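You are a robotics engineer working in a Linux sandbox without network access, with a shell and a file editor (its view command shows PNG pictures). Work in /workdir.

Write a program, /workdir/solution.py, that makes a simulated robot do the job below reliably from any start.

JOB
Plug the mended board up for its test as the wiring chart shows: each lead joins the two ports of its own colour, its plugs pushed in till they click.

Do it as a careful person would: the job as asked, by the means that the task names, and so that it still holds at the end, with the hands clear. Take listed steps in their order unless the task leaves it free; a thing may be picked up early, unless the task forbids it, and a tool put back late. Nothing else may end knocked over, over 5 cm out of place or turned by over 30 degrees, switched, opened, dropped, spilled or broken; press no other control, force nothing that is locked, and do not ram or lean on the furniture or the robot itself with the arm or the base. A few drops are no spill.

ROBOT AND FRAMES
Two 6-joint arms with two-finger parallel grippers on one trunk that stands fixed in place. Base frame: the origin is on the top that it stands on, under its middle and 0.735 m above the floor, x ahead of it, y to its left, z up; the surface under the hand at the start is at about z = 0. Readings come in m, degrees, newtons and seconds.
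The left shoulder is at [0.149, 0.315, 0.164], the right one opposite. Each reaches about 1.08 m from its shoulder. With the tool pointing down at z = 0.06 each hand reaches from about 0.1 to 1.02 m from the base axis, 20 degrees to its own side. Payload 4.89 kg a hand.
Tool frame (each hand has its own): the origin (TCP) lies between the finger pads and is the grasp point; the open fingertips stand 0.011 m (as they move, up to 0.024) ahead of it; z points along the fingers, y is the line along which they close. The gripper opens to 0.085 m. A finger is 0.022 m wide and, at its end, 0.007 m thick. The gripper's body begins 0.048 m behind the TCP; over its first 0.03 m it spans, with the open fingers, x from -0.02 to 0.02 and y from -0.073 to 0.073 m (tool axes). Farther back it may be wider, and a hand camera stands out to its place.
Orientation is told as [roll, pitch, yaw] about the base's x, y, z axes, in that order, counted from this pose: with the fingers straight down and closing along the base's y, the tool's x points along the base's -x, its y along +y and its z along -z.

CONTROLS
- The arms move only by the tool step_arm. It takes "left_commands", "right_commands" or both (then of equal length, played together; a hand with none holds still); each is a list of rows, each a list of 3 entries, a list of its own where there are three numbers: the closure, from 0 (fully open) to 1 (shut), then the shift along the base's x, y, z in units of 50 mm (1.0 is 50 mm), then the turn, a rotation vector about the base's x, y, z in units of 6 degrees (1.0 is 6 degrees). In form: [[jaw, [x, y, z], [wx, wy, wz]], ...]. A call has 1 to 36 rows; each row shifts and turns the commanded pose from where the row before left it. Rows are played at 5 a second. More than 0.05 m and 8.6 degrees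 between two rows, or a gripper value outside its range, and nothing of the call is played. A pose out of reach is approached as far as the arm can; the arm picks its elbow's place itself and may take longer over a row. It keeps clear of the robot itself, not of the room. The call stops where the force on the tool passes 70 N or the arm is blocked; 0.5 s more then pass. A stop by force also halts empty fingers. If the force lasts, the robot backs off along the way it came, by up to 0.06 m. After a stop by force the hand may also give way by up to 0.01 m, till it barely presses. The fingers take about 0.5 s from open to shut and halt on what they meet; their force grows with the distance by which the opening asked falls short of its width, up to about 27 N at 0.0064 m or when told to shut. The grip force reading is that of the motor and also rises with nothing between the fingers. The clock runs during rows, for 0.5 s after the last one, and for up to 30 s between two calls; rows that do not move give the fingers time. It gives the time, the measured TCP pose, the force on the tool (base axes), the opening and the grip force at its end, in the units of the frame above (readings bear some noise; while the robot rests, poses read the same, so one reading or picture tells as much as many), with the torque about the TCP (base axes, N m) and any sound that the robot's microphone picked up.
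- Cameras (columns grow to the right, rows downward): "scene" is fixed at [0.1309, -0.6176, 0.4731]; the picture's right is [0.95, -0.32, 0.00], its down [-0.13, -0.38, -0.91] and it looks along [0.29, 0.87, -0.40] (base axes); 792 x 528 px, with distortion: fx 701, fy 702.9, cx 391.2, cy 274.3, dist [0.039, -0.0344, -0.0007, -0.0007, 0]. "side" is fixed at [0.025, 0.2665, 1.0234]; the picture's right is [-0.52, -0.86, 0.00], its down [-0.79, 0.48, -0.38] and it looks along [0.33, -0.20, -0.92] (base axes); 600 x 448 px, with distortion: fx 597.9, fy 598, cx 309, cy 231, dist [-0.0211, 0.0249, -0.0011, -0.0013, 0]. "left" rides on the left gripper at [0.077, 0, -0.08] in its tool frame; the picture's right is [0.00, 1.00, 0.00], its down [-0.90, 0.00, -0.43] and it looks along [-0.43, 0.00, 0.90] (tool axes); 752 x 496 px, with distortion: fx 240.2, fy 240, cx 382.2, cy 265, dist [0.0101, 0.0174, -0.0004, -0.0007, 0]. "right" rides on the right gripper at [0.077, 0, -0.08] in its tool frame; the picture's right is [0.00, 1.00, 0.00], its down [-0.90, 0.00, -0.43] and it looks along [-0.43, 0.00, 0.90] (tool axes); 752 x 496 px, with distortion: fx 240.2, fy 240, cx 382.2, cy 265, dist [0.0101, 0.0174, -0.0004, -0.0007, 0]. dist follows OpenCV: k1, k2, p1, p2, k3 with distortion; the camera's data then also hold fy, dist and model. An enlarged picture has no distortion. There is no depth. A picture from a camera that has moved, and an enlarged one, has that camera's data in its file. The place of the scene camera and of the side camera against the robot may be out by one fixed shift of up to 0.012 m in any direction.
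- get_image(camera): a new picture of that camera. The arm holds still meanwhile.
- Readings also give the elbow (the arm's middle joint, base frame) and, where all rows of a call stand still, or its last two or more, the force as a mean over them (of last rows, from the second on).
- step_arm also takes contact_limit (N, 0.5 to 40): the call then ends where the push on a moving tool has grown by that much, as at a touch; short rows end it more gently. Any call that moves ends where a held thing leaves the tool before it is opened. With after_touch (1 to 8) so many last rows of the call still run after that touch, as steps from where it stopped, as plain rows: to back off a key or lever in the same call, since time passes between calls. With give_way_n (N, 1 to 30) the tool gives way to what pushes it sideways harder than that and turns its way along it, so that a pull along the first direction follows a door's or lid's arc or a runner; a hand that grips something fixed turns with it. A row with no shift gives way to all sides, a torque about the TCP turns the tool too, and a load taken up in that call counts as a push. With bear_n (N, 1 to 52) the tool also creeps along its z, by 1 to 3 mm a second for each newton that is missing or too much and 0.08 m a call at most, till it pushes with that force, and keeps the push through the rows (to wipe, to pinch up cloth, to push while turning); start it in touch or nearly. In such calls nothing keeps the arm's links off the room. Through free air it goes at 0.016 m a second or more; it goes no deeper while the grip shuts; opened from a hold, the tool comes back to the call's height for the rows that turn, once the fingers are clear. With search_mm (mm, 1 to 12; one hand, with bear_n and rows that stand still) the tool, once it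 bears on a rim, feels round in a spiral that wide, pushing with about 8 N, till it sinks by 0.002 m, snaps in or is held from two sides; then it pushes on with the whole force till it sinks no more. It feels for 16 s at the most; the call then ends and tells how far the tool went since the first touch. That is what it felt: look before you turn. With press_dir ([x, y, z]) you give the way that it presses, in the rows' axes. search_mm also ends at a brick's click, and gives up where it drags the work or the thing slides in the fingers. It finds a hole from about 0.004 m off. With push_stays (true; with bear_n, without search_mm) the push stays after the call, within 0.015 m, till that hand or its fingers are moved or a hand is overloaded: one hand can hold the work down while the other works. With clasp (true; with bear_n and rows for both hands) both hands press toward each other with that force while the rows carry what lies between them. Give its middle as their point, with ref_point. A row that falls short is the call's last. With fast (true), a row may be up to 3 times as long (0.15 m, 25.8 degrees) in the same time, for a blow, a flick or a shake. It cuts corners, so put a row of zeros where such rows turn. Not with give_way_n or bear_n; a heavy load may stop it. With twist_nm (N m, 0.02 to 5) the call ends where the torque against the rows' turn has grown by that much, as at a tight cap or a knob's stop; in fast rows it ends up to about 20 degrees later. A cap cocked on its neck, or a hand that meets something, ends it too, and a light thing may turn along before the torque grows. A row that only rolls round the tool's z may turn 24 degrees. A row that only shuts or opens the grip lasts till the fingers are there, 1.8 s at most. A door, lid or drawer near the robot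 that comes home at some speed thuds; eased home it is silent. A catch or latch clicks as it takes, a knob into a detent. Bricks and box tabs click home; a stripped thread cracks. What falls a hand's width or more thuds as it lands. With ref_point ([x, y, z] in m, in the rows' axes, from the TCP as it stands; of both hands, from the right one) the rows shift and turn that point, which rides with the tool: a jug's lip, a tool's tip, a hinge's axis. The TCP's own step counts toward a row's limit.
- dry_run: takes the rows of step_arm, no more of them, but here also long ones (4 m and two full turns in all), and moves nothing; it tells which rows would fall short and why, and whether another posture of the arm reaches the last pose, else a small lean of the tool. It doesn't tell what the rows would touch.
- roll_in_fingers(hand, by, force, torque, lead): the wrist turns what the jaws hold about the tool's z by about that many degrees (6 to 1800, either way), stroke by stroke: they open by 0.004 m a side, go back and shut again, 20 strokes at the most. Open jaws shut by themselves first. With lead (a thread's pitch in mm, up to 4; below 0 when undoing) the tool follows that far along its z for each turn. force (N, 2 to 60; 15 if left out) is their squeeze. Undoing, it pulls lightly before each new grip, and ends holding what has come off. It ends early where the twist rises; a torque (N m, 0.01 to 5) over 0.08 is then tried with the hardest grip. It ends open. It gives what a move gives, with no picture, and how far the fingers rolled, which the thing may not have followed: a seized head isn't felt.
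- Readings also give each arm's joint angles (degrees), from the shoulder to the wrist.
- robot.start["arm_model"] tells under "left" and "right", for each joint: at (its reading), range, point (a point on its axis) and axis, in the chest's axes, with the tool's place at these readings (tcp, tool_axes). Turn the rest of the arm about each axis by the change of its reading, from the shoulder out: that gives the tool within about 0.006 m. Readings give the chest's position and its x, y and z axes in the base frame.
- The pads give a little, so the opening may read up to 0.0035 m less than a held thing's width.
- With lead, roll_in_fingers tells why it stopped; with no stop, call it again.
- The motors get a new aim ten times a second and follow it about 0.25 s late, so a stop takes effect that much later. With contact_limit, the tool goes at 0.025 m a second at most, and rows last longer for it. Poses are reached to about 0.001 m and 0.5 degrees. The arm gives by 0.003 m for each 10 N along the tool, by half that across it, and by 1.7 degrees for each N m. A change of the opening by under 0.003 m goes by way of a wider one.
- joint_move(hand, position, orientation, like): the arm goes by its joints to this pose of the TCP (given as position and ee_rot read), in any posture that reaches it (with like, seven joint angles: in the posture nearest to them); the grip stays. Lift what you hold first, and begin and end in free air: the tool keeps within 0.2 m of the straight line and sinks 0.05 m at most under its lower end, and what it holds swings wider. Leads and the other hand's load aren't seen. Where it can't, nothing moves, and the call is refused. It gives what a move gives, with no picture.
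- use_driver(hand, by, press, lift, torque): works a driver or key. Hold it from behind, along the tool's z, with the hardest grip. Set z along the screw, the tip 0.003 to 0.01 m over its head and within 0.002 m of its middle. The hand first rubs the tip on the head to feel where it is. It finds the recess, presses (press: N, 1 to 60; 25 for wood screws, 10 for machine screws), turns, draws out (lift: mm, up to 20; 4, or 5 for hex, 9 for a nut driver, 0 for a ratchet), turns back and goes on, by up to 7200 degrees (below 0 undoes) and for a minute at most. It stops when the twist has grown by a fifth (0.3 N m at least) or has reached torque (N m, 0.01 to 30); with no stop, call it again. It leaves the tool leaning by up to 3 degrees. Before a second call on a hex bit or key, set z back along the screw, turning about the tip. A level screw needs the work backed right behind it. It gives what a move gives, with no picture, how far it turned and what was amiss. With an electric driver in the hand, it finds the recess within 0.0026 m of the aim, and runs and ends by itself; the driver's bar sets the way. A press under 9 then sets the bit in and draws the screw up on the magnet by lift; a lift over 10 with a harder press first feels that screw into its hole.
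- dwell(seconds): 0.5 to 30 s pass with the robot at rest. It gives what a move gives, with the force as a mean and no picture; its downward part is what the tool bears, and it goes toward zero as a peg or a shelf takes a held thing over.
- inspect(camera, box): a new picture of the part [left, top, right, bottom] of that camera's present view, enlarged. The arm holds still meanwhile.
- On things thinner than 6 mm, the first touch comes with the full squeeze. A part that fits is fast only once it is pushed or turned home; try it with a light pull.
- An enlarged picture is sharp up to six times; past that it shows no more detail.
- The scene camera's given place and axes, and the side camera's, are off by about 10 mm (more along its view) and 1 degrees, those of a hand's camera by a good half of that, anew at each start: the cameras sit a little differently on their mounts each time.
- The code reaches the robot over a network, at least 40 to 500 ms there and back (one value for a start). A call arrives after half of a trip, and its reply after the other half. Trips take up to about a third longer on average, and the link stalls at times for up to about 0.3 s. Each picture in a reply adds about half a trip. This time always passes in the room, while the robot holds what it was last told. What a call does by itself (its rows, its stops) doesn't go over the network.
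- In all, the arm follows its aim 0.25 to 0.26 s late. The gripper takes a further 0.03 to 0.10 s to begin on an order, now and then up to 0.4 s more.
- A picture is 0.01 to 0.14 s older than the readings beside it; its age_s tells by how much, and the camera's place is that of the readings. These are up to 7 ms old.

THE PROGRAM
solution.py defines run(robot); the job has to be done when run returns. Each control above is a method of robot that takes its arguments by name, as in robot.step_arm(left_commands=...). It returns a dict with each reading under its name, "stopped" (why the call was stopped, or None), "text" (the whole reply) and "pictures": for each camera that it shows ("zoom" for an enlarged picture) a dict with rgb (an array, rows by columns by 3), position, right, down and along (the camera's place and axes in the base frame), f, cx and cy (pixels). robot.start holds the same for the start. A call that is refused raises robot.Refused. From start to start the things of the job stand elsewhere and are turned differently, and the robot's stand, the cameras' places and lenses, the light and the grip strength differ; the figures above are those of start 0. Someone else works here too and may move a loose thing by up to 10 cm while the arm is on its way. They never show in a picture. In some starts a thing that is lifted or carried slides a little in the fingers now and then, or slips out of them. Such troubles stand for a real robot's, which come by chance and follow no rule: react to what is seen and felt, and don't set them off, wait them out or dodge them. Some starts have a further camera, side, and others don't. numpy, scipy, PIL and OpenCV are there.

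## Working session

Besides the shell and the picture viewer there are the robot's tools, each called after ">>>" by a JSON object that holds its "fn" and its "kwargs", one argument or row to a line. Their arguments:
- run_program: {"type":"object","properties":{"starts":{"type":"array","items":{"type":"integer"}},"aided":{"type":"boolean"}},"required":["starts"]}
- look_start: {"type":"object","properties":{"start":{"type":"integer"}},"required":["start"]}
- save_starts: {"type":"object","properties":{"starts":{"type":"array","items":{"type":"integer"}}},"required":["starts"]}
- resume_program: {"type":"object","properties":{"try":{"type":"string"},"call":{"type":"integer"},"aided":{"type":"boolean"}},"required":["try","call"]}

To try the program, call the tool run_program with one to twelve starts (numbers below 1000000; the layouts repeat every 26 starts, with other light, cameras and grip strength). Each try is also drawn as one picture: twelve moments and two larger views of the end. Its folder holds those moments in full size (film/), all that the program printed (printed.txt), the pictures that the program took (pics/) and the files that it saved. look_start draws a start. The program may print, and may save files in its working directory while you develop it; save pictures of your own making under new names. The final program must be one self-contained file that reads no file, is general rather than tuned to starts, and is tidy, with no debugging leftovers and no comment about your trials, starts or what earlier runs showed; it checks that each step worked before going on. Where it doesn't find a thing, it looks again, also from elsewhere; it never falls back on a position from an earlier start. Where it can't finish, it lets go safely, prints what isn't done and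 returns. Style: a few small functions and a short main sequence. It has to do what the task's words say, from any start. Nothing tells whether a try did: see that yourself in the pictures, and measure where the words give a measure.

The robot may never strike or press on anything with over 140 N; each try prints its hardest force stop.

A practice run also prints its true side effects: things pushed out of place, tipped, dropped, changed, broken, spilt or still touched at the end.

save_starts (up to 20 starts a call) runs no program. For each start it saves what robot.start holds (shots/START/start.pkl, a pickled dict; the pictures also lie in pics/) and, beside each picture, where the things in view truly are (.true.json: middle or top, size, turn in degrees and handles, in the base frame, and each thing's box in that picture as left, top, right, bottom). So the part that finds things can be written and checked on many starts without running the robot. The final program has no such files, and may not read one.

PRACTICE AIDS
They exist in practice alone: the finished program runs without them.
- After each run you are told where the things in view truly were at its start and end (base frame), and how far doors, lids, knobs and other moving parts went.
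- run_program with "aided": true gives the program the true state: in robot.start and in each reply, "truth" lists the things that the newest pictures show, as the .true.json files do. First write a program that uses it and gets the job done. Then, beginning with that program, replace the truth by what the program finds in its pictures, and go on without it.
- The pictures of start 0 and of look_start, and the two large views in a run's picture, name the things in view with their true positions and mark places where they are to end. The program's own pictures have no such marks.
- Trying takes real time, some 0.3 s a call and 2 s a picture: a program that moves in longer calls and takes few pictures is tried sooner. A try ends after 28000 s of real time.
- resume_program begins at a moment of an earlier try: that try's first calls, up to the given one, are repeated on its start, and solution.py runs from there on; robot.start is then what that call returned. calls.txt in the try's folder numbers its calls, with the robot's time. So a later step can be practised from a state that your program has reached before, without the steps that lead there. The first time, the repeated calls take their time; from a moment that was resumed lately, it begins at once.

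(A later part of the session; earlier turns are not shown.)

```bash
cd /workdir; cat dev/p/b_work.py
```

```text
def plug_stands_out(view, port):
    """How far the rear of the plug in this port stands out from where it is when home; None if no plug is seen."""
    tint = colour_mask(view.rgb, port.colour) * np.ptp(view.rgb, axis=2)
    tint = cv2.GaussianBlur(tint / max(np.percentile(tint, 99), 20), None, 2)
    corners = port.seat + turn(port.yaw).apply(grid([-11.5], [-7, -6, 6, 7], [-5.8])) * MM
    shift, rise = steepest_rise(view, tint, corners - 3 * MM * port.inward, port.inward, 7 * MM)
    body = view.sample(tint, port.seat + turn(port.yaw).apply(grid([-10, -7, -4], [-6, 0, 6], [6])) * MM)
    return None if np.median(body) < 0.3 else 3 * MM - shift if rise > 0.01 else 0.0


# ---------------------------------------------------------------- the arm

class Arm:
    """One arm. Its angles are the tool's yaw (not wrapped), pitch and roll; `aim` is the pose last commanded."""

    def __init__(self, robot, hand):
        self.robot, self.hand = robot, hand
        self.base = np.array(robot.start["arm_model"][hand]["point"][0])
        self.jaw, self.mount, self.gains, self.wide, self.heard_pop = 0.0, np.zeros(6), None, None, False
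        self.read(robot.start)

    def read(self, reply):
        self.text, self.width = reply["text"], reply[f"{self.hand}_gripper_width"]
        self.position, self.force = np.array(reply[f"{self.hand}_position"]), reply[f"{self.hand}_contact_force"]
        self.angles = np.array(reply[f"{self.hand}_ee_rot"], float)[::-1]
        shoulder, *_, wrist = reply[f"{self.hand}_joint angles"]
        self.angles[0] += 360 * round((wrist - shoulder - self.angles[0]) / 360)
        self.aim = self.position, self.angles

    def play(self, rows, **options):
        reply = self.robot.step_arm(**{f"{self.hand}_commands": rows}, **options)
        self.read(reply)
        self.heard_pop |= "pop" in self.text
        return not reply["stopped"] and "out of reach" not in self.text

    def off_base(self, points, least=BASE_ROOM):
        """The points, pushed outward where they are too near the arm's own base."""
        outward = (points - self.base) * (X + Y)
        return points + outward * np.maximum(least / apart(points, self.base) - 1, 0)[..., None]

    def rows_to(self, position, angles, step, spin=7):
        """Rows from the aim to a pose, on a straight line that bends round the arm's base."""
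        def shifts(count):
            least = np.linspace(*np.minimum(apart([start, position], self.base), BASE_ROOM), count + 1)
            return np.diff(self.off_base(np.linspace(start, position, count + 1), least), axis=0)

        start, old = self.aim
        count = 1 + int(max(20 * np.linalg.norm(shifts(20), axis=1).max() / step, np.linalg.norm(angles - old) / spin))
        turns = Rotation.from_euler("xyz", np.linspace(old, angles, count + 1)[:, ::-1], degrees=True)
        spins = (turns[1:] * turns[:-1].inv()).as_rotvec(degrees=True)
        return [[self.jaw, list(shift / 0.05), list(spin / 6)] for shift, spin in zip(shifts(count), spins)]

    def still(self, count):
        return [[self.jaw, [0, 0, 0], [0, 0, 0]]] * count

    def move(self, position, angles=None, step=0.035, rest=0, **options):
        """Moves the tool to a pose; tells whether it got there."""
        goal = np.array(position, float), np.array(self.aim[1] if angles is None else angles, float)
        rows = self.rows_to(*goal, step) + self.still(rest)
        arrived = all(self.play(rows[first:first + 36], **options) for first in range(0, len(rows), 36))
        if arrived and np.linalg.norm(self.position - goal[0]) < 8 * MM:
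            self.aim = goal
        return self.aim is goal

    def lift(self, height):
        return self.move(self.aim[0] + max(height - self.aim[0][2], 0) * Z, step=0.02)

    def lower(self, position):
        """Goes slowly to a place, and eases off if it touches something on the way."""
        if not self.move(position, step=0.003, contact_limit=6) or self.force[2] > 1.8:
            self.move(self.position + 2 * MM * Z)

    def open_to(self, width):
        self.jaw = 1 - width / FULL_OPENING
        return self.move(*self.aim, rest=2)

    def shut(self):
        """Shuts the fingers slowly, as they may wedge on a cable."""
        rows = [[1 - width / FULL_OPENING, [0, 0, 0], [0, 0, 0]] for width in np.arange(self.width, 0, -0.0035)[1:7]]
        self.jaw = 1
        self.play(rows + self.still(1))

    def reaches(self, position, angles):
        rows = self.rows_to(position, angles, 0.1, 20)
        return "every row is in reach" in self.robot.dry_run(**{f"{self.hand}_commands": rows})["text"]

    def holds(self, least=1.2 * MM, most=FULL_OPENING):
        return self.jaw == 1 and "left the tool" not in self.text and least < self.width < most

    def look(self):
        """A wide picture; the first one sets the white balance."""
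        picture = self.robot.get_image(camera=self.hand)["pictures"][self.hand]
        if self.gains is None:
            self.gains = white_balance(picture)
        view = View(picture, self.mount, self.gains)
        self.wide = view, self.position, turn(*self.angles)
        return view

    def look_at(self, point, zoom):
        """An enlarged picture round a point; the last wide picture tells where in the view that lies."""
        view, position, rotation = self.wide
        pixel = view.project(position + (rotation * turn(*self.angles).inv()).apply(point - self.position))
        size = np.array(view.rgb.shape[1::-1])
        half = size / zoom / 2
        middle = np.clip(pixel, half, size - half)
        box = np.r_[middle - half, middle + half].round().astype(int).tolist()
        return View(self.robot.inspect(camera=self.hand, box=box)["pictures"]["zoom"], self.mount, self.gains)


# ---------------------------------------------------------------- the board and the table before it

class Port:
    """`seat` is where the middle of a plug is when it is home, `front` a place on the table just before that."""

    def __init__(self, colour, label, yaw):
        self.colour, self.yaw, self.inward, self.plugged = colour, yaw, turn(yaw).apply(X), False
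        self.seat = np.r_[label[:2], SLOT_Z] - (LABEL_BACK + PLUG_NOSE) * self.inward
        self.front = np.r_[self.before_seat(0.04)[:2], PLUG_Z]

    def before_seat(self, distance):
        return self.seat - distance * self.inward


class Board:
    """The row of ports, the inner ones first. A place is its depth before the ports and its side from their middle."""

    def __init__(self, colours, labels):
        along = labels[-1] - labels[0]
        self.yaw = np.degrees(np.arctan2(-along[0], along[1]))
        self.origin = labels.mean(0) * (X + Y) - turn(self.yaw).apply(LABEL_BACK * X)
        self.ports = sorted((Port(colour, label, self.yaw) for colour, label in zip(colours, labels)),
                            key=lambda port: apart(port.seat, self.origin))

    def point(self, depth, side, z):
        return self.origin + turn(self.yaw).apply([-depth, side, z])

    def place(self, points):
        return (turn(-self.yaw).apply(points - self.origin)[..., :2] * [-1, 1]).T

    def free_ports(self, colour):
        return [port for port in self.ports if port.colour == colour and not port.plugged]

    def open_colours(self):
        return [colour for colour in COLOURS if self.free_ports(colour)]

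    def before(self, ports, points, reach, margin):
        """Whether the points lie in the strip of the table before these ports."""
        (depth, side), sides = self.place(points), [self.place(port.seat)[1] for port in ports]
        return (depth < reach + margin) & (min(sides) - margin < side) & (side < max(sides) + margin)

    def under_lead(self, colour, points, margin):
        """Whether the points lie where this colour's lead comes to lie, or too near its ports for the fingers."""
        ports = [port for port in self.ports if port.colour == colour]
        return self.before(ports, points, LOOP_DEPTH, margin) | self.before(ports, points, 0.04, 0.038)

    def blocks(self, points):
        """Whether the points lie over the board or over a seated plug."""
        return np.any([self.place(points)[0] < MM]
                      + [self.before([port], points, 0.022, 0.01) for port in self.ports if port.plugged], 0)


def find_board(arm):
    """Finds the ports, and from views of them on all sides the camera's true mount; None if that fails."""
    for overview in OVERVIEWS:
        arm.move(overview, (0, 0, 0), rest=2)
        views = [arm.look()]
        row = find_label_row(views[0])
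        if row is None:
            continue
        middle = np.mean([place for _, place in row], 0) - LABEL_BACK * X
        for side, *angles in BOARD_VIEWS:
            arm.move(middle + side * Y + turn(*angles).apply([0.005, 0, 0.11]), angles, rest=2)
            views.append(arm.look())
        if found := calibrate(views, row):
            arm.mount, labels = found
            return Board([colour for colour, _ in row], labels)
    return None


def survey(arm, board, first):
    """The loose plugs and a map of each colour on the table. Looks from further places while a plug is missing."""
    corner = np.array([0.0, board.origin[1] - 0.45])
    depth, seen, maps = int(board.origin[0] / MM), [], None
    for lookout in np.roll(LOOKOUTS, -first, axis=0):
        arm.move(arm.off_base(board.point(*lookout)), (0, 10, 0), rest=2)
        view, plugs = arm.look(), []
        maps = maps or colour_maps(view, corner, (depth - 10, 900))
        seen += find_plugs(view, board.open_colours(), corner, (depth + 20, 900))
        for plug in sorted(seen, key=lambda plug: -plug.score):
            same = [other for other in plugs if other.colour == plug.colour]
            if (board.place(plug.middle)[0] > 0.011 and len(same) < len(board.free_ports(plug.colour))
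                    and all(apart(plug.middle, other.middle) > 0.016 for other in same)):
                plugs.append(plug)
        if sum(plug.score > 0.9 for plug in plugs) == sum(not port.plugged for port in board.ports):
            break
    return Table(plugs, corner, maps)


# ---------------------------------------------------------------- what to do next

def earlier(colour):
    return list(COLOURS)[:list(COLOURS).index(colour)]


def partners(table, plug):
    return [other for other in table.plugs if other.colour == plug.colour and other is not plug]


def tangled(table, plug):
    """Whether the plug's lead crosses another lead or itself."""
    tails = np.array([end.middle - np.linspace(0, 0.09, 19)[:, None] * turn(end.yaw).apply(X)
                      for end in [plug] + partners(table, plug)])
    _, parts = cv2.connectedComponents(cv2.dilate(np.uint8(sum(table.maps.values())), np.ones((4, 4))))
    numbers = map_coordinates(parts, (tails[:, :7, :2] - table.corner).T / MM, order=0)
    leads = {colour: np.uint8(np.isin(parts, numbers[numbers > 0]) * mask) for colour, mask in table.maps.items()}

    def reaches_into(a, b):
        outline = cv2.fillConvexPoly(0 * a, cv2.convexHull(cv2.findNonZero(b)), 1) if b.any() else b
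        return (a * cv2.erode(outline, np.ones((11, 11)))).sum() > 30

    return (any(reaches_into(leads[a], leads[b]) for a, b in permutations(COLOURS, 2) if plug.colour in (a, b))
            or any(apart(tails[0][:, None], tail).min() < 0.008 for tail in tails[1:]))


def best_spot(arm, board, table, colour, cost):
    """The place for a plug that is in easy reach, out of the other leads' way, and the best by `cost`."""
    spots = np.array([board.point(*place, PLUG_Z) for place in grid(np.arange(4, 28) / 100, np.arange(-30, 31) / 100)])
    others = cv2.GaussianBlur(np.max([table.maps[other] for other in COLOURS if other != colour], 0), None, 16)
    bad = [apart(spots, arm.base) < BASE_ROOM + 0.015, apart(spots, np.zeros(2)) < TRUNK_ROOM]
    bad += [apart(spots, plug.middle) < 0.05 for plug in table.plugs if plug.colour != colour]
    bad += [board.under_lead(other, spots, 0.04) for other in COLOURS
            if other in earlier(colour) or other != colour and len(board.free_ports(other)) < 2]
    for port in board.ports:
        if port.colour == colour and port.plugged:
            bad += [apart(spots, port.seat) > SLACK_REACH] * 3
        elif port.colour == colour:
            bad += [board.before([port], spots, 0.07, 0.05)]
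    costs = np.sum(bad, 0) + cost(spots, lambda at: sample(others, (at[:, :2] - table.corner) / MM))
    return Spot(spots[costs.argmin()], costs.min())


def parking_spot(arm, board, table, plug):
    """A place near by with room behind it for the lead, on the plug's own side of its partner, which may follow it."""
    def cost(spots, crowding):
        total = apart(spots, plug.middle) + sum(crowding(spots - back * X) for back in (0, 0.05, 0.1))
        total += sum(crowding((spots + plug.middle) / 2 - back * X) for back in (0, 0.08)) / 2
        for partner in partners(table, plug):
            gap = np.min([np.sign(plug.middle - partner.middle)[1] * (at - partner.middle)[:, 1]
                          for at in (spots, (spots + plug.middle) / 2)], 0)
            total += (gap < 0.02) + np.maximum(0.07 - gap, 0) + 2 * (apart(spots, partner.middle) < 0.05)
            total += 0.5 * (abs(spots - partner.middle)[:, 1] > 0.13)
        return total

    return best_spot(arm, board, table, plug.colour, cost)


def landing_spot(arm, board, table, colour, goal):
    """A place for the free plug of a hoisted lead, with a clear strip from there to the held plug's goal."""
    def cost(spots, crowding):
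        return (4 * np.maximum(abs(apart(spots, goal) - 0.23) - 0.02, 0) + 2 * np.maximum((spots - goal)[:, 0], 0)
                - 0.3 * abs(spots - goal)[:, 1] + 2 * crowding(spots)
                + sum(crowding(spots + share * (goal - spots)) for share in (0.15, 0.3, 0.5, 0.7)))

    return best_spot(arm, board, table, colour, cost)


def stuck_port(board, table, effort):
    """The plugged port of a lead whose other plug isn't seen or can't be taken, if there is one."""
    for port in board.ports:
        unseen = all(plug.colour != port.colour for plug in table.plugs)
        if (port.plugged and board.free_ports(port.colour) and effort.turns[port.colour] < MOST_TURNS
                and (unseen or len(effort.misses[port.colour]) >= MOST_MISSES)):
            return port
    return None


def next_step(arm, board, table, effort):
    """The plug to take next and its port (None if it is only to be moved aside); None if nothing can be done."""
    def urgency(plug):
        setbacks = len(effort.misses[plug.colour]) // MOST_MISSES
        return setbacks, len(board.free_ports(plug.colour)), len(earlier(plug.colour))

    def movable(plug):
        return effort.turns[plug.colour] < MOST_TURNS / 2 and len(effort.misses[plug.colour]) < MOST_MISSES

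    if port := stuck_port(board, table, effort):
        return Plug(port.colour, port.seat, port.yaw, 1), port
    todo = [plug for plug in table.plugs if effort.turns[plug.colour] < MOST_TURNS]
    if not todo:
        return None
    ports = board.free_ports(min(todo, key=urgency).colour)
    plug, port = min((plug for plug in todo if plug.colour == ports[0].colour),
                     key=lambda plug: abs(plug.middle - ports[0].seat)[1]), ports[0]
    in_way = [other for other in todo if len(ports) == 2 and movable(other) and any(
        board.free_ports(colour) and board.under_lead(colour, other.middle, 0.018) for colour in earlier(other.colour))]
    awkward = [other for other in partners(table, plug) if movable(other) and not tangled(table, plug)
               and (board.before([port], other.middle, 0.07, 0.035) or apart(other.middle, arm.base) < BASE_ROOM)]
    if in_way or awkward:
        port, plug = None, min(in_way or awkward, key=lambda plug: (
            -len(earlier(plug.colour)), parking_spot(arm, board, table, plug).cost))
    own = [plug] + partners(table, plug)
    return own[len(effort.misses[plug.colour]) // 2 % len(own)], port


# ---------------------------------------------------------------- handling a plug

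def on_body(grip):
    return grip.along * MM > -PLUG_NOSE


def choose_grip(view, board, plug, misses):
    """The grip, on the plug or else on its cable, whose fingers come down clearest, and unlike those that missed.

    After every other miss the grip leans, which suits a plug whose cable holds its tail up.
    """
    def places(points):
        return laid_out(points, np.array([[70, 70, plug.yaw]]))[0]

    corner = plug.middle[:2] - 0.07
    maps = colour_maps(view, corner, (140, 140))
    body = places(np.array([[-15, -11.5], [-15, 11.5], [13, 11.5], [13, -11.5]]))[:, ::-1].round().astype(np.int32)
    things = cv2.fillConvexPoly(np.max(list(maps.values()), 0), body, 0)
    thick = cv2.dilate(cv2.erode(things, np.ones((9, 9))), np.ones((15, 15)))
    top = places(grid(range(-10, 10), range(-6, 7)))
    covered = sum(sample(maps[colour], top).sum() for colour in COLOURS if colour != plug.colour)

    def cost(grip):
        plan = grid(range(-12, 13), np.arange(-grip.opening / 2 - 14, grip.opening / 2 + 15))
        plan = plan[abs(plan[:, 1]) > 5.5]
        high, low, pads = (places(points + grip[:2]) for points in (
            plan, plan[abs(plan[:, 1]) < grip.opening / 2 + 8], grid(range(-4, 5, 2), [-1, 0, 1])))
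        blocked = board.blocks(np.c_[corner + high * MM, np.zeros(len(high))])
        return (ALONG_COST[grip.along] + abs(grip.side) + OPENING_COST[grip.opening] + 8 * grip.height
                + 300 * (1 - sample(maps[plug.colour], pads).mean()) + 4 * covered * on_body(grip)
                + sample(things, low).sum() * (0.25 if grip.height else 1)
                + 2 * sample(thick, low).sum() + 0.1 * sample(thick, high).sum() + 5 * blocked.sum()
                + 30 * sum((grip.along == other.along) + (grip[:4] == other[:4]) for other in misses if other))

    return min(GRIPS, key=cost)._replace(lean=LEAN * (len(misses) % 2))


def choose_pose(arm, plug, grip):
    """The tool's pose for a grip if the arm reaches that, else one that leans, turns the long way round or is askew."""
    spins, leans = (0, -np.copysign(360, plug.yaw)), (grip.lean, LEAN - grip.lean, -LEAN)
    for skew, spin, lean in product((0, 25, -25), spins, leans):
        angles = np.array([plug.yaw + spin + skew, lean, 0])
        pads = plug.middle + turn(plug.yaw).apply([grip.along, grip.side, grip.height - 4.7]) * MM
        edge = np.sign(lean) * FINGER_HALF * X
        position = pads + turn(angles[0]).apply(edge / 4) + turn(*angles).apply(FINGER_LENGTH * Z - edge)
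        if abs(angles[0]) < 250 and arm.reaches(position, angles) and arm.reaches(position + 0.05 * Z, angles):
            return position, angles
    return None


def grasp(arm, plug, grip):
    """Comes down round a plug or its cable and shuts the fingers; gives the hold, or None with the hand empty."""
    pose = choose_pose(arm, plug, grip)
    if pose is None:
        return None
    position, angles = pose
    arm.jaw = 1 - grip.opening * MM / FULL_OPENING
    if arm.move(position + 0.04 * Z, angles):
        arm.lower(position)
    if np.linalg.norm(arm.position - position) < 0.007:
        arm.shut()
        along, _, height = turn(*arm.angles).inv().apply(plug.middle - arm.position)
        if arm.holds(*(PLUG_WIDTHS if on_body(grip) else CABLE_WIDTHS)):
            return Hold(np.array([along, 0, max(height, -FINGER_LENGTH)]), angles[1])
    return let_go(arm, grip.opening * MM)


def let_go(arm, opening):
    arm.open_to(opening)
    arm.move(arm.aim[0] + 0.05 * Z, step=0.02)


def take(arm, board, table, plug, misses):
    """Looks at a loose plug from near by and picks it up; gives the hold, or None with the hand empty."""
    arm.move(arm.off_base(plug.middle + [0.06, 0, 0.104]), (0, 0, 0), rest=2)
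    view = arm.look_at(plug.middle, 2.4)
    seen = [other for other in find_plugs(view, [plug.colour], plug.middle[:2] - 0.06, (120, 120))
            if apart(other.middle, plug.middle) < 0.015]
    grip = seen and choose_grip(view, board, seen[0], misses)
    misses.append(grip)
    may_hide_another = len(table.plugs) < sum(not port.plugged for port in board.ports)
    hold = grip and (may_hide_another and grasp(arm, seen[0], grip._replace(height=STACKED_HEIGHT))
                     or grasp(arm, seen[0], grip))
    if hold and not (arm.lift(CARRY_Z) and arm.holds()):
        return let_go(arm, WIDE_RELEASE)
    return hold


def unplug(arm, port, out=0):
    """Pulls the plug out of a port; gives the hold, or None with the hand empty."""
    arm.move(port.seat + 0.085 * Z, (port.yaw, 0, 0))
    hold = grasp(arm, Plug(port.colour, port.before_seat(out), port.yaw, 1), SEATED_GRIP)
    if not hold:
        return None
    port.plugged = False
    if not (arm.move(arm.aim[0] - 0.02 * port.inward, step=0.005) and arm.holds()):
        return let_go(arm, NARROW_RELEASE)
    arm.heard_pop = False
    return hold


def carry(arm, hold, middle, yaw, **options):
    """Brings the held plug, level, to a place; tells whether it got there and is still held."""
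    angles = np.clip(yaw, -100, 100), hold.lean, 0
    position = middle - turn(*angles).apply(hold.offset)
    return arm.holds() and arm.move(position, angles, 0.02, **options) and arm.holds()


def hoist(arm, hold, landing, goal):
    """Lifts the whole lead clear of all others and trails it down again, its free plug first, at `landing`."""
    way = (goal - landing) * (X + Y)
    yaw = np.degrees(np.arctan2(way[1], way[0]))
    arm.move(arm.off_base(arm.aim[0] * (X + Y) - turn(arm.aim[1][0]).apply(0.03 * X)) + 0.39 * Z, step=0.02)
    return all(carry(arm, hold, arm.off_base(landing + share * way) + height * Z, yaw, rest=rest)
               for share, height, rest in ((0.15, 0.36, 6), (0.2, 0.29, 0), (0.75, 0.19, 0), (1, 0.05, 0)))


def lay_down(arm, hold, spot, yaw=0):
    """Lays the held plug down at the spot, or as near to it as the hand gets."""
    hold = hold._replace(lean=np.clip(hold.lean, 0, LEAN))
    arm.move(np.maximum(arm.aim[0], [-1, -1, CARRY_Z]), (arm.aim[1][0], hold.lean, 0), step=0.02)
    carry(arm, hold, spot + 0.04 * Z, yaw)
    if arm.holds():
        arm.lower(arm.aim[0] * (X + Y) + (PLUG_Z + MM - turn(*arm.angles).apply(hold.offset)[2]) * Z)
    let_go(arm, WIDE_RELEASE)


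def work_kink_out(arm, board, hold, port, tries):
    """Bends a half plugged lead in the air and lays it down anew, each time otherwise, so that its plug lies flat."""
    over = arm.off_base(np.mean([other.front for other in board.ports if other.colour == port.colour], 0)) + 0.24 * Z
    for angles in ((0, 0, 0), KINK_BENDS[tries % len(KINK_BENDS)], (0, 0, 0)):
        arm.move(over, angles, step=0.02)
    lay_down(arm, hold, arm.off_base(port.front - 0.03 * port.inward), KINK_YAWS[tries % len(KINK_YAWS)])


def fits_port(arm, hold):
    """Whether the plug is held so that it can be pushed home without the fingers meeting the port."""
    finger_edge = np.array([[FINGER_HALF, 0, -FINGER_LENGTH], [FINGER_HALF, 0, -0.006]])
    ahead = turn(0, hold.lean).apply(finger_edge - hold.offset)[:, 0].max()
    return arm.holds(*FLAT_WIDTHS) and -20 < hold.lean < 32 and -0.003 < ahead < PLUG_NOSE - MM


def measure_hold(arm, colour):
    """The hold as the camera sees it, with the lean that leaves the plug a little nose-up; None if it isn't clear."""
    rotation = turn(*arm.angles)
    view = arm.look_at(arm.position + rotation.apply([0.004, 0, -0.018]), 4)
    offset, pitch, edges = held_pose(view, colour, arm.position, rotation)
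    return Hold(offset, -pitch - 2) if edges >= 7 else None


def plug_in(arm, hold, port):
    """Lines the held plug up with the port and feels it in till it clicks. Gives the hold if it didn't go in."""
    for _ in range(3):
        if not carry(arm, hold, port.before_seat(0.02), port.yaw, rest=1):
            break
        measured = measure_hold(arm, port.colour)
        hold = measured or hold
        if not (measured and fits_port(arm, hold) and carry(arm, hold, port.before_seat(0.0115), port.yaw, rest=1)):
            break
        arm.play(arm.still(3), bear_n=16, search_mm=5, press_dir=list(port.inward))
        short = (port.seat - arm.position - turn(*arm.angles).apply(hold.offset)) @ port.inward
        if "snap" in arm.text and short < 2.5 * MM:
            port.plugged = True
            return let_go(arm, NARROW_RELEASE)
    else:
        carry(arm, hold, port.before_seat(0.02), port.yaw)
    return hold


# ---------------------------------------------------------------- the job

def deliver(arm, board, table, plug, hold, port, effort):
    """Puts the held plug into its port, or aside if it has none; if it doesn't go in, lays it down for a new grip."""
    loose, tries = len(board.free_ports(plug.colour)) == 2, len(effort.misses[plug.colour])
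    on_side = arm.holds(*PLUG_WIDTHS) and not arm.holds(*FLAT_WIDTHS)
    if port and on_side and not loose and tries > 1:
        return work_kink_out(arm, board, hold, port, effort.turns[plug.colour])
    goal = port.front if port and not (loose and on_side) else parking_spot(arm, board, table, plug).middle
    hoisted = loose and (tries > 2 or not partners(table, plug) or port and tangled(table, plug))
    if hoisted:
        hoist(arm, hold, landing_spot(arm, board, table, plug.colour, goal).middle, goal)
    if port and fits_port(arm, hold) and carry(arm, hold, goal + 0.05 * Z, port.yaw):
        hold = plug_in(arm, hold, port)
    if hold:
        lay_down(arm, hold, goal, arm.aim[1][0] if hoisted and not port else 0)


def check_ports(arm, board):
    """Looks at each port from above and seats anew a plug that stands out; tells whether all plugs were home."""
    arm.heard_pop, home = False, []
    for port in sorted(board.ports, key=lambda port: port.seat[1]):
        arm.move(port.seat + 0.04 * port.inward + 0.085 * Z, (port.yaw, 0, 0), rest=2)
        out = plug_stands_out(arm.look_at(port.seat, 4), port)
        port.plugged = out is not None and out < 0.9 * MM
        home.append(port.plugged)
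        hold = out is not None and not port.plugged and unplug(arm, port, out)
        if hold and (hold := plug_in(arm, hold, port)):
            lay_down(arm, hold, port.front)
    return all(home)


def plug_up(arm, board, effort):
    """Plugs in one plug after another, moving aside those that lie in the way, till a plug is heard to come out."""
    while not arm.heard_pop and not all(port.plugged for port in board.ports):
        table = survey(arm, board, sum(map(len, effort.misses.values())))
        step = next_step(arm, board, table, effort)
        if step is None:
            return
        plug, port = step
        effort.turns[plug.colour] += 1
        hold = unplug(arm, port) if port and port.plugged else take(arm, board, table, plug, effort.misses[plug.colour])
        if hold:
            deliver(arm, board, table, plug, hold, port, effort)
            if port is None or port.plugged:
                effort.misses[plug.colour].clear()


def do_job(arm, other):
    """Gives the colours of the leads that aren't plugged in at both ends."""
    other.lift(IDLE_HAND[2])
    other.move(IDLE_HAND)
    board, effort = find_board(arm), Effort(Counter(), defaultdict(list))
    if board is None:
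        print("The ports weren't found.")
        return list(COLOURS)
    for _ in range(MOST_ROUNDS):
        plug_up(arm, board, effort)
        if check_ports(arm, board):
            break
    arm.move(board.point(*LOOKOUTS[0]), (0, 0, 0))
    return board.open_colours()


def run(robot):
    arm = Arm(robot, "left")
    try:
        undone = do_job(arm, Arm(robot, "right"))
    except robot.Refused as refusal:
        if arm.holds():
            arm.lower(arm.position * (X + Y) + (FINGER_LENGTH + 2 * MM) * Z)
        let_go(arm, NARROW_RELEASE)
        print(f"Not done: the leads aren't all plugged in and checked, as the robot refused a call: {refusal}")
        return
    if undone:
        print(f"Not done: these leads aren't plugged in at both ends: {', '.join(undone)}.")
    else:
        print("All four leads are plugged in.")
```

>>> {"fn": "run_program", "kwargs": {
  "starts": [7809,7821,7814,7820,7804,7816,7803,7815,7824,7825]
}}

```text
start 7809: the program ran to its end; ended at 452 s after 244 calls; force stops 0; side effects: none; picture: runs/044_start7809/film.png
truly, at the start (base frame, m): blue lead middle [0.249, 0.098, 0.003]; blue plug middle [0.338, 0.147, 0.006], turned -76.0 degrees; blue plug middle [0.35, 0.096, 0.006], turned -76.0 degrees; green lead middle [0.307, 0.468, 0.003]; green plug middle [0.405, 0.443, 0.006], turned -119.0 degrees; green plug middle [0.38, 0.398, 0.006], turned -119.0 degrees; yellow lead middle [0.246, -0.027, 0.003]; yellow plug middle [0.332, 0.026, 0.006], turned -74.0 degrees; yellow plug middle [0.347, -0.024, 0.006], turned -74.0 degrees; red lead middle [0.233, 0.204, 0.003]; red plug middle [0.314, 0.265, 0.006], turned -68.0 degrees; red plug middle [0.334, 0.217, 0.006], turned -68.0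 degrees; red scrap tray middle [0.37, 0.645, 0.014], turned -90.0 degrees; wiring chart middle [0.642, 0.239, 0.133], turned -90.0 degrees; blue relay middle [0.375, -0.2, 0.014], turned -90.0 degrees; new copper stator middle [0.46, 0.765, 0.019], turned -90.0 degrees
truly, at the end (base frame, m): blue lead middle [0.358, 0.388, 0.031]; blue plug middle [0.429, 0.286, 0.032], turned -90.0 degrees; blue plug middle [0.429, 0.475, 0.032], turned -90.0 degrees; green lead middle [0.336, 0.306, 0.017]; green plug middle [0.429, 0.37, 0.032], turned -90.0 degrees; green plug middle [0.429, 0.242, 0.032], turned -90.0 degrees; yellow lead middle [0.336, 0.134, 0.017]; yellow plug middle [0.429, 0.198, 0.032], turned -90.0 degrees; yellow plug middle [0.429, 0.07, 0.032], turned -90.0 degrees; red lead middle [0.354, 0.059, 0.031]; red plug middle [0.429, -0.035, 0.032], turned -90.0 degrees; red plug middle [0.429, 0.154, 0.032], turned -90.0 degrees; wiring chart middle [0.642, 0.239, 0.133], turned -90.0 degrees; white block capacitor middle [0.375, -0.27, 0.018], turned -90.0 degrees; power board leaflet middle [0.599, -0.44, 0.133], turned -90.0 degrees; finned heat sink middle [0.265, -0.255, 0.02], turned -90.0 degrees
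All four leads are plugged in.

start 7821: the program ran to its end; ended at 470 s after 239 calls; force stops 0; side effects: none; picture: runs/044_start7821/film.png
truly, at the start (base frame, m): blue lead middle [0.201, 0.065, 0.003]; blue plug middle [0.284, 0.123, 0.006], turned -70.0 degrees; blue plug middle [0.302, 0.075, 0.006], turned -70.0 degrees; green lead middle [0.23, 0.296, 0.003]; green plug middle [0.306, 0.363, 0.006], turned -64.0 degrees; green plug middle [0.329, 0.316, 0.006], turned -64.0 degrees; yellow lead middle [0.224, -0.126, 0.003]; yellow plug middle [0.307, -0.068, 0.006], turned -70.0 degrees; yellow plug middle [0.324, -0.117, 0.006], turned -70.0 degrees; red lead middle [0.185, 0.185, 0.003]; red plug middle [0.255, 0.258, 0.006], turned -59.0 degrees; red plug middle [0.282, 0.213, 0.006], turned -59.0 degrees; wiring chart middle [0.602, 0.177, 0.133], turned -90.0 degrees; new copper stator middle [0.41, 0.715, 0.019], turned -90.0 degrees; red scrap tray middle [0.32, 0.595, 0.014], turned -90.0 degrees; blower motor leaflet middle [0.584, 0.88, 0.133], turned -90.0 degrees
truly, at the end (base frame, m): blue lead middle [0.306, 0.333, 0.031]; blue plug middle [0.379, 0.236, 0.032], turned -90.0 degrees; blue plug middle [0.379, 0.425, 0.032], turned -90.0 degrees; green lead middle [0.286, 0.255, 0.016]; green plug middle [0.379, 0.32, 0.032], turned -90.0 degrees; green plug middle [0.379, 0.192, 0.032], turned -90.0 degrees; yellow lead middle [0.286, 0.085, 0.017]; yellow plug middle [0.379, 0.148, 0.032], turned -90.0 degrees; yellow plug middle [0.379, 0.02, 0.032], turned -90.0 degrees; red lead middle [0.327, -0.002, 0.023]; red plug middle [0.379, -0.085, 0.032], turned -90.0 degrees; red plug middle [0.379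, 0.104, 0.032], turned -90.0 degrees; wiring chart middle [0.602, 0.177, 0.133], turned -90.0 degrees; white block capacitor middle [0.325, -0.32, 0.018], turned -90.0 degrees; power board leaflet middle [0.549, -0.49, 0.133], turned -90.0 degrees; finned heat sink middle [0.215, -0.305, 0.02], turned -90.0 degrees
All four leads are plugged in.

start 7814: the program ran to its end; ended at 374 s after 229 calls; force stops 0; side effects: none; picture: runs/044_start7814/film.png
truly, at the start (base frame, m): blue lead middle [0.207, 0.002, 0.004]; blue plug middle [0.271, 0.071, 0.006], turned -62.0 degrees; blue plug middle [0.313, 0.03, 0.006], turned -68.0 degrees; green lead middle [0.25, 0.407, 0.003]; green plug middle [0.342, 0.448, 0.006], turned -81.0 degrees; green plug middle [0.35, 0.397, 0.006], turned -81.0 degrees; yellow lead middle [0.181, -0.026, 0.003]; yellow plug middle [0.283, -0.036, 0.007], turned -108.0 degrees; yellow plug middle [0.264, -0.083, 0.006], turned -110.0 degrees; red lead middle [0.193, 0.267, 0.003]; red plug middle [0.294, 0.277, 0.006], turned -99.0 degrees; red plug middle [0.285, 0.226, 0.006], turned -99.0 degrees; red scrap tray middle [0.32, 0.595, 0.014], turned -90.0 degrees; wiring chart middle [0.593, 0.17, 0.133], turned -90.0 degrees; new copper stator middle [0.41, 0.715, 0.019], turned -90.0 degrees; burnt stator middle [0.235, 0.715, 0.019], turned -90.0 degrees
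truly, at the end (base frame, m): blue lead middle [0.316, 0.337, 0.022]; blue plug middle [0.379, 0.425, 0.032], turned -90.0 degrees; blue plug middle [0.379, 0.236, 0.033], turned -90.0 degrees; green lead middle [0.286, 0.257, 0.017]; green plug middle [0.379, 0.32, 0.032], turned -90.0 degrees; green plug middle [0.379, 0.192, 0.032], turned -90.0 degrees; yellow lead middle [0.286, 0.086, 0.015]; yellow plug middle [0.379, 0.148, 0.032], turned -90.0 degrees; yellow plug middle [0.379, 0.02, 0.032], turned -91.0 degrees; red lead middle [0.306, 0.011, 0.03]; red plug middle [0.379, -0.085, 0.032], turned -90.0 degrees; red plug middle [0.379, 0.104, 0.032], turned -90.0 degrees; wiring chart middle [0.593, 0.17, 0.133], turned -90.0 degrees; white block capacitor middle [0.325, -0.32, 0.018], turned -90.0 degrees; power board leaflet middle [0.549, -0.49, 0.133], turned -90.0 degrees; blue relay middle [0.325, -0.25, 0.014], turned -90.0 degrees
All four leads are plugged in.

start 7820: the program ran to its end; ended at 391 s after 224 calls; force stops 0; side effects: none; picture: runs/044_start7820/film.png
truly, at the start (base frame, m): blue lead middle [0.209, 0.07, 0.003]; blue plug middle [0.281, 0.091, 0.006], turned -55.0 degrees; blue plug middle [0.311, 0.048, 0.006], turned -55.0 degrees; green lead middle [0.234, 0.295, 0.003]; green plug middle [0.296, 0.373, 0.006], turned -56.0 degrees; green plug middle [0.33, 0.331, 0.006], turned -56.0 degrees; yellow lead middle [0.148, 0.027, 0.003]; yellow plug middle [0.248, 0.041, 0.006], turned -97.0 degrees; yellow plug middle [0.241, -0.01, 0.006], turned -97.0 degrees; red lead middle [0.184, 0.257, 0.004]; red plug middle [0.287, 0.249, 0.006], turned -109.0 degrees; red plug middle [0.266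, 0.2, 0.006], turned -108.0 degrees; wiring chart middle [0.592, 0.155, 0.133], turned -89.0 degrees; red scrap tray middle [0.32, 0.595, 0.014], turned -90.0 degrees; new copper stator middle [0.41, 0.715, 0.019], turned -90.0 degrees; burnt stator middle [0.235, 0.715, 0.019], turned -90.0 degrees
truly, at the end (base frame, m): blue lead middle [0.361, 0.357, 0.022]; blue plug middle [0.379, 0.236, 0.032], turned -90.0 degrees; blue plug middle [0.379, 0.425, 0.032], turned -90.0 degrees; green lead middle [0.286, 0.256, 0.017]; green plug middle [0.379, 0.32, 0.032], turned -90.0 degrees; green plug middle [0.379, 0.192, 0.032], turned -90.0 degrees; yellow lead middle [0.286, 0.084, 0.017]; yellow plug middle [0.379, 0.148, 0.032], turned -89.0 degrees; yellow plug middle [0.379, 0.02, 0.032], turned -90.0 degrees; red lead middle [0.335, 0.0, 0.026]; red plug middle [0.379, -0.085, 0.032], turned -90.0 degrees; red plug middle [0.379, 0.104, 0.032], turned -90.0 degrees; wiring chart middle [0.592, 0.155, 0.133], turned -89.0 degrees; power board leaflet middle [0.549, -0.49, 0.133], turned -90.0 degrees; white block capacitor middle [0.325, -0.32, 0.018], turned -90.0 degrees; blue relay middle [0.325, -0.25, 0.014], turned -90.0 degrees
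All four leads are plugged in.

start 7804: the program ran to its end; ended at 392 s after 227 calls; force stops 0; side effects: none; picture: runs/044_start7804/film.png
truly, at the start (base frame, m): blue lead middle [0.268, 0.199, 0.003]; blue plug middle [0.369, 0.209, 0.006], turned -99.0 degrees; blue plug middle [0.36, 0.157, 0.006], turned -99.0 degrees; green lead middle [0.262, 0.368, 0.003]; green plug middle [0.334, 0.443, 0.006], turned -60.0 degrees; green plug middle [0.366, 0.378, 0.007], turned -68.0 degrees; yellow lead middle [0.263, -0.04, 0.003]; yellow plug middle [0.352, 0.008, 0.006], turned -77.0 degrees; yellow plug middle [0.364, -0.043, 0.006], turned -77.0 degrees; red lead middle [0.272, 0.359, 0.006]; red plug middle [0.365, 0.305, 0.006], turned -128.0 degrees; red plug middle [0.313, 0.271, 0.006], turned -137.0 degrees; new copper stator middle [0.41, 0.715, 0.019], turned -90.0 degrees; wiring chart middle [0.6, 0.166, 0.133], turned -90.0 degrees; red scrap tray middle [0.32, 0.595, 0.014], turned -90.0 degrees; blower motor leaflet middle [0.584, 0.88, 0.133], turned -90.0 degrees
truly, at the end (base frame, m): blue lead middle [0.308, 0.336, 0.031]; blue plug middle [0.379, 0.236, 0.032], turned -90.0 degrees; blue plug middle [0.379, 0.425, 0.032], turned -90.0 degrees; green lead middle [0.286, 0.256, 0.017]; green plug middle [0.379, 0.32, 0.032], turned -90.0 degrees; green plug middle [0.379, 0.192, 0.032], turned -90.0 degrees; yellow lead middle [0.286, 0.084, 0.017]; yellow plug middle [0.379, 0.148, 0.032], turned -90.0 degrees; yellow plug middle [0.379, 0.02, 0.032], turned -90.0 degrees; red lead middle [0.313, 0.008, 0.027]; red plug middle [0.379, -0.085, 0.032], turned -90.0 degrees; red plug middle [0.379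, 0.104, 0.032], turned -90.0 degrees; wiring chart middle [0.6, 0.166, 0.133], turned -90.0 degrees; white block capacitor middle [0.325, -0.32, 0.018], turned -90.0 degrees; power board leaflet middle [0.549, -0.49, 0.133], turned -90.0 degrees; finned heat sink middle [0.215, -0.305, 0.02], turned -90.0 degrees
All four leads are plugged in.

start 7816: the program ran to its end; ended at 397 s after 209 calls; force stops 0; side effects: none; picture: runs/044_start7816/film.png
truly, at the start (base frame, m): blue lead middle [0.279, 0.165, 0.003]; blue plug middle [0.379, 0.177, 0.006], turned -98.0 degrees; blue plug middle [0.372, 0.126, 0.006], turned -98.0 degrees; green lead middle [0.216, 0.324, 0.004]; green plug middle [0.283, 0.4, 0.006], turned -58.0 degrees; green plug middle [0.311, 0.355, 0.006], turned -56.0 degrees; yellow lead middle [0.314, -0.076, 0.003]; yellow plug middle [0.391, -0.011, 0.006], turned -65.0 degrees; yellow plug middle [0.413, -0.059, 0.006], turned -65.0 degrees; red lead middle [0.262, 0.308, 0.003]; red plug middle [0.361, 0.285, 0.006], turned -119.0 degrees; red plug middle [0.336, 0.239, 0.006], turned -117.0 degrees; wiring chart middle [0.645, 0.187, 0.133], turned -89.0 degrees; red scrap tray middle [0.37, 0.595, 0.014], turned -90.0 degrees; new copper stator middle [0.46, 0.715, 0.019], turned -90.0 degrees; blue relay middle [0.375, -0.25, 0.014], turned -90.0 degrees
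truly, at the end (base frame, m): blue lead middle [0.363, 0.349, 0.029]; blue plug middle [0.429, 0.236, 0.032], turned -90.0 degrees; blue plug middle [0.429, 0.425, 0.032], turned -90.0 degrees; green lead middle [0.336, 0.256, 0.017]; green plug middle [0.429, 0.32, 0.032], turned -90.0 degrees; green plug middle [0.429, 0.192, 0.032], turned -90.0 degrees; yellow lead middle [0.336, 0.084, 0.016]; yellow plug middle [0.429, 0.148, 0.032], turned -89.0 degrees; yellow plug middle [0.429, 0.02, 0.032], turned -90.0 degrees; red lead middle [0.356, 0.01, 0.028]; red plug middle [0.429, -0.085, 0.032], turned -90.0 degrees; red plug middle [0.429, 0.104, 0.032], turned -90.0 degrees; wiring chart middle [0.645, 0.187, 0.133], turned -89.0 degrees; white block capacitor middle [0.375, -0.32, 0.018], turned -90.0 degrees; finned heat sink middle [0.265, -0.305, 0.02], turned -90.0 degrees; blue parts carrier middle [0.32, -0.285, 0.005], turned -90.0 degrees
All four leads are plugged in.

start 7803: the program ran to its end; ended at 468 s after 273 calls; force stops 0; side effects: none; picture: runs/044_start7803/film.png
truly, at the start (base frame, m): blue lead middle [0.27, 0.128, 0.003]; blue plug middle [0.368, 0.168, 0.006], turned -94.0 degrees; blue plug middle [0.364, 0.116, 0.006], turned -94.0 degrees; green lead middle [0.259, 0.382, 0.003]; green plug middle [0.359, 0.397, 0.006], turned -96.0 degrees; green plug middle [0.353, 0.346, 0.006], turned -96.0 degrees; yellow lead middle [0.26, -0.111, 0.003]; yellow plug middle [0.331, -0.039, 0.006], turned -60.0 degrees; yellow plug middle [0.357, -0.084, 0.006], turned -60.0 degrees; red lead middle [0.207, 0.249, 0.003]; red plug middle [0.302, 0.212, 0.006], turned -126.0 degrees; red plug middle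 [0.271, 0.17, 0.006], turned -126.0 degrees; wiring chart middle [0.593, 0.17, 0.133], turned -90.0 degrees; red scrap tray middle [0.32, 0.595, 0.014], turned -90.0 degrees; new copper stator middle [0.41, 0.715, 0.019], turned -90.0 degrees; burnt stator middle [0.235, 0.715, 0.019], turned -90.0 degrees
truly, at the end (base frame, m): blue lead middle [0.308, 0.341, 0.022]; blue plug middle [0.379, 0.425, 0.032], turned -90.0 degrees; blue plug middle [0.379, 0.236, 0.032], turned -90.0 degrees; green lead middle [0.286, 0.257, 0.017]; green plug middle [0.379, 0.32, 0.032], turned -90.0 degrees; green plug middle [0.379, 0.192, 0.032], turned -90.0 degrees; yellow lead middle [0.286, 0.084, 0.016]; yellow plug middle [0.379, 0.148, 0.032], turned -89.0 degrees; yellow plug middle [0.379, 0.02, 0.032], turned -90.0 degrees; red lead middle [0.306, 0.01, 0.03]; red plug middle [0.379, -0.085, 0.033], turned -90.0 degrees; red plug middle [0.379, 0.104, 0.032], turned -90.0 degrees; wiring chart middle [0.593, 0.17, 0.133], turned -90.0 degrees; white block capacitor middle [0.325, -0.32, 0.018], turned -90.0 degrees; power board leaflet middle [0.549, -0.49, 0.133], turned -90.0 degrees; blue relay middle [0.325, -0.25, 0.014], turned -90.0 degrees
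All four leads are plugged in.

start 7815: the program ran to its end; ended at 364 s after 237 calls; force stops 0; side effects: none; picture: runs/044_start7815/film.png
truly, at the start (base frame, m): blue lead middle [0.235, 0.053, 0.003]; blue plug middle [0.309, 0.123, 0.006], turned -61.0 degrees; blue plug middle [0.334, 0.077, 0.006], turned -61.0 degrees; green lead middle [0.229, 0.287, 0.003]; green plug middle [0.31, 0.348, 0.006], turned -67.0 degrees; green plug middle [0.329, 0.299, 0.006], turned -69.0 degrees; yellow lead middle [0.183, -0.037, 0.003]; yellow plug middle [0.281, -0.01, 0.006], turned -90.0 degrees; yellow plug middle [0.281, -0.062, 0.006], turned -90.0 degrees; red lead middle [0.257, 0.215, 0.003]; red plug middle [0.35, 0.254, 0.006], turned -84.0 degrees; red plug middle [0.357, 0.203, 0.006], turned -82.0 degrees; red scrap tray middle [0.32, 0.595, 0.014], turned -90.0 degrees; wiring chart middle [0.6, 0.162, 0.133], turned -91.0 degrees; new copper stator middle [0.41, 0.715, 0.019], turned -90.0 degrees; burnt stator middle [0.235, 0.715, 0.019], turned -90.0 degrees
truly, at the end (base frame, m): blue lead middle [0.311, 0.338, 0.029]; blue plug middle [0.379, 0.236, 0.032], turned -91.0 degrees; blue plug middle [0.379, 0.425, 0.032], turned -90.0 degrees; green lead middle [0.286, 0.255, 0.016]; green plug middle [0.379, 0.32, 0.032], turned -90.0 degrees; green plug middle [0.379, 0.192, 0.032], turned -90.0 degrees; yellow lead middle [0.286, 0.084, 0.016]; yellow plug middle [0.379, 0.148, 0.032], turned -89.0 degrees; yellow plug middle [0.379, 0.02, 0.032], turned -90.0 degrees; red lead middle [0.306, 0.01, 0.029]; red plug middle [0.379, -0.085, 0.032], turned -90.0 degrees; red plug middle [0.379, 0.104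, 0.032], turned -90.0 degrees; wiring chart middle [0.6, 0.162, 0.133], turned -91.0 degrees; power board leaflet middle [0.549, -0.49, 0.133], turned -90.0 degrees; white block capacitor middle [0.325, -0.32, 0.018], turned -90.0 degrees; blue relay middle [0.325, -0.25, 0.014], turned -90.0 degrees
All four leads are plugged in.

start 7824: the program ran to its end; ended at 411 s after 224 calls; force stops 0; side effects: none; picture: runs/044_start7824/film.png
truly, at the start (base frame, m): blue lead middle [0.25, 0.174, 0.003]; blue plug middle [0.352, 0.201, 0.006], turned -109.0 degrees; blue plug middle [0.335, 0.152, 0.006], turned -109.0 degrees; green lead middle [0.215, 0.307, 0.003]; green plug middle [0.289, 0.375, 0.006], turned -62.0 degrees; green plug middle [0.313, 0.329, 0.006], turned -63.0 degrees; yellow lead middle [0.255, -0.072, 0.003]; yellow plug middle [0.353, -0.046, 0.006], turned -90.0 degrees; yellow plug middle [0.353, -0.098, 0.006], turned -90.0 degrees; red lead middle [0.186, 0.208, 0.003]; red plug middle [0.267, 0.243, 0.006], turned -84.0 degrees; red plug middle [0.291, 0.229, 0.006], turned -73.0 degrees; wiring chart middle [0.596, 0.155, 0.133], turned -89.0 degrees; new copper stator middle [0.41, 0.715, 0.019], turned -90.0 degrees; red scrap tray middle [0.32, 0.595, 0.014], turned -90.0 degrees; burnt stator middle [0.235, 0.715, 0.019], turned -90.0 degrees
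truly, at the end (base frame, m): blue lead middle [0.309, 0.333, 0.029]; blue plug middle [0.379, 0.236, 0.032], turned -90.0 degrees; blue plug middle [0.379, 0.425, 0.032], turned -90.0 degrees; green lead middle [0.286, 0.256, 0.016]; green plug middle [0.379, 0.32, 0.032], turned -90.0 degrees; green plug middle [0.379, 0.192, 0.032], turned -90.0 degrees; yellow lead middle [0.285, 0.084, 0.018]; yellow plug middle [0.379, 0.148, 0.032], turned -89.0 degrees; yellow plug middle [0.379, 0.02, 0.032], turned -91.0 degrees; red lead middle [0.335, 0.0, 0.027]; red plug middle [0.379, -0.085, 0.032], turned -90.0 degrees; red plug middle [0.379, 0.104, 0.032], turned -90.0 degrees; wiring chart middle [0.596, 0.155, 0.133], turned -89.0 degrees; power board leaflet middle [0.549, -0.49, 0.133], turned -90.0 degrees; white block capacitor middle [0.325, -0.32, 0.018], turned -90.0 degrees; blue relay middle [0.325, -0.25, 0.014], turned -90.0 degrees
All four leads are plugged in.

start 7825: the program ran to its end; ended at 375 s after 225 calls; force stops 0; side effects: none; picture: runs/044_start7825/film.png
truly, at the start (base frame, m): blue lead middle [0.202, 0.185, 0.004]; blue plug middle [0.302, 0.198, 0.007], turned -100.0 degrees; blue plug middle [0.291, 0.122, 0.006], turned -113.0 degrees; green lead middle [0.277, 0.311, 0.003]; green plug middle [0.37, 0.303, 0.006], turned -97.0 degrees; green plug middle [0.364, 0.251, 0.006], turned -97.0 degrees; yellow lead middle [0.211, -0.022, 0.003]; yellow plug middle [0.307, -0.055, 0.006], turned -124.0 degrees; yellow plug middle [0.278, -0.098, 0.006], turned -124.0 degrees; red lead middle [0.216, 0.181, 0.005]; red plug middle [0.274, 0.264, 0.006], turned -52.0 degrees; red plug middle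 [0.306, 0.226, 0.006], turned -49.0 degrees; wiring chart middle [0.595, 0.251, 0.133], turned -90.0 degrees; red scrap tray middle [0.32, 0.595, 0.014], turned -90.0 degrees; new copper stator middle [0.41, 0.715, 0.019], turned -90.0 degrees; burnt stator middle [0.235, 0.715, 0.019], turned -90.0 degrees
truly, at the end (base frame, m): blue lead middle [0.308, 0.334, 0.032]; blue plug middle [0.379, 0.236, 0.032], turned -90.0 degrees; blue plug middle [0.379, 0.425, 0.032], turned -90.0 degrees; green lead middle [0.288, 0.268, 0.016]; green plug middle [0.379, 0.32, 0.032], turned -90.0 degrees; green plug middle [0.379, 0.192, 0.032], turned -90.0 degrees; yellow lead middle [0.285, 0.084, 0.017]; yellow plug middle [0.379, 0.148, 0.032], turned -90.0 degrees; yellow plug middle [0.379, 0.02, 0.032], turned -90.0 degrees; red lead middle [0.335, 0.0, 0.027]; red plug middle [0.379, -0.085, 0.032], turned -90.0 degrees; red plug middle [0.379, 0.104, 0.032], turned -90.0 degrees; wiring chart middle [0.595, 0.251, 0.133], turned -90.0 degrees; white block capacitor middle [0.325, -0.32, 0.018], turned -90.0 degrees; power board leaflet middle [0.549, -0.49, 0.133], turned -90.0 degrees; blue relay middle [0.325, -0.25, 0.014], turned -90.0 degrees
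All four leads are plugged in.
```

```bash
cd /workdir; python3 dev/sum.py 044 | cut -c1-260 | head -120
```

```text
044_start7803  b b(-3,0,27)!stop!miss@80 b(-5,0,27)[lean25]!stop!miss@95 b(-10,0,34)^!stop Y. Y. R. R. G. G. B<n10,p6> B[yaw-142].++++++++
044_start7804  b Y. Y. R^. R(-5,0,27)[lean-25]!stop!stop R(-3,0,34)[lean25]<n9,p-23> g G. G. B. B.++++++++
044_start7809  b b r Y. Y. b(-3,0,27)!stop!miss@205 b(-42,0,14)[lean25] R. R. G. G. B. B.++++++++
044_start7814  b b!stop Y^. Y. r!stop R. R. G. G. B(-3,0,27)!stop. B[yaw-214].++++++++
044_start7815  b b Y. Y. R. R. g G. G. B. B<n9,p-18>!fail@309!stop B(-3,0,34)[lean25]<n9,p-22>++++++++
044_start7816  b Y. Y. R^. R. g[lean25] G. G. B. B.++++++++
044_start7820  b Y. Y. b R^. R[yaw-136]. g[lean25] G. G. B. B.++++++++
044_start7821  b!stop b Y. Y. r(-5,4,34) R^. R[yaw-134]. g G. G. B. B.++++++++
044_start7824  b Y. Y. r(-10,0,27) R^. R[yaw-140]. g[lean25] G. G. B. B(-5,0,27).++++++++
044_start7825  b b(-5,4,34)!stop Y. Y. r!stop R^. R[yaw-132]. G. G. B. B.++++++++
```

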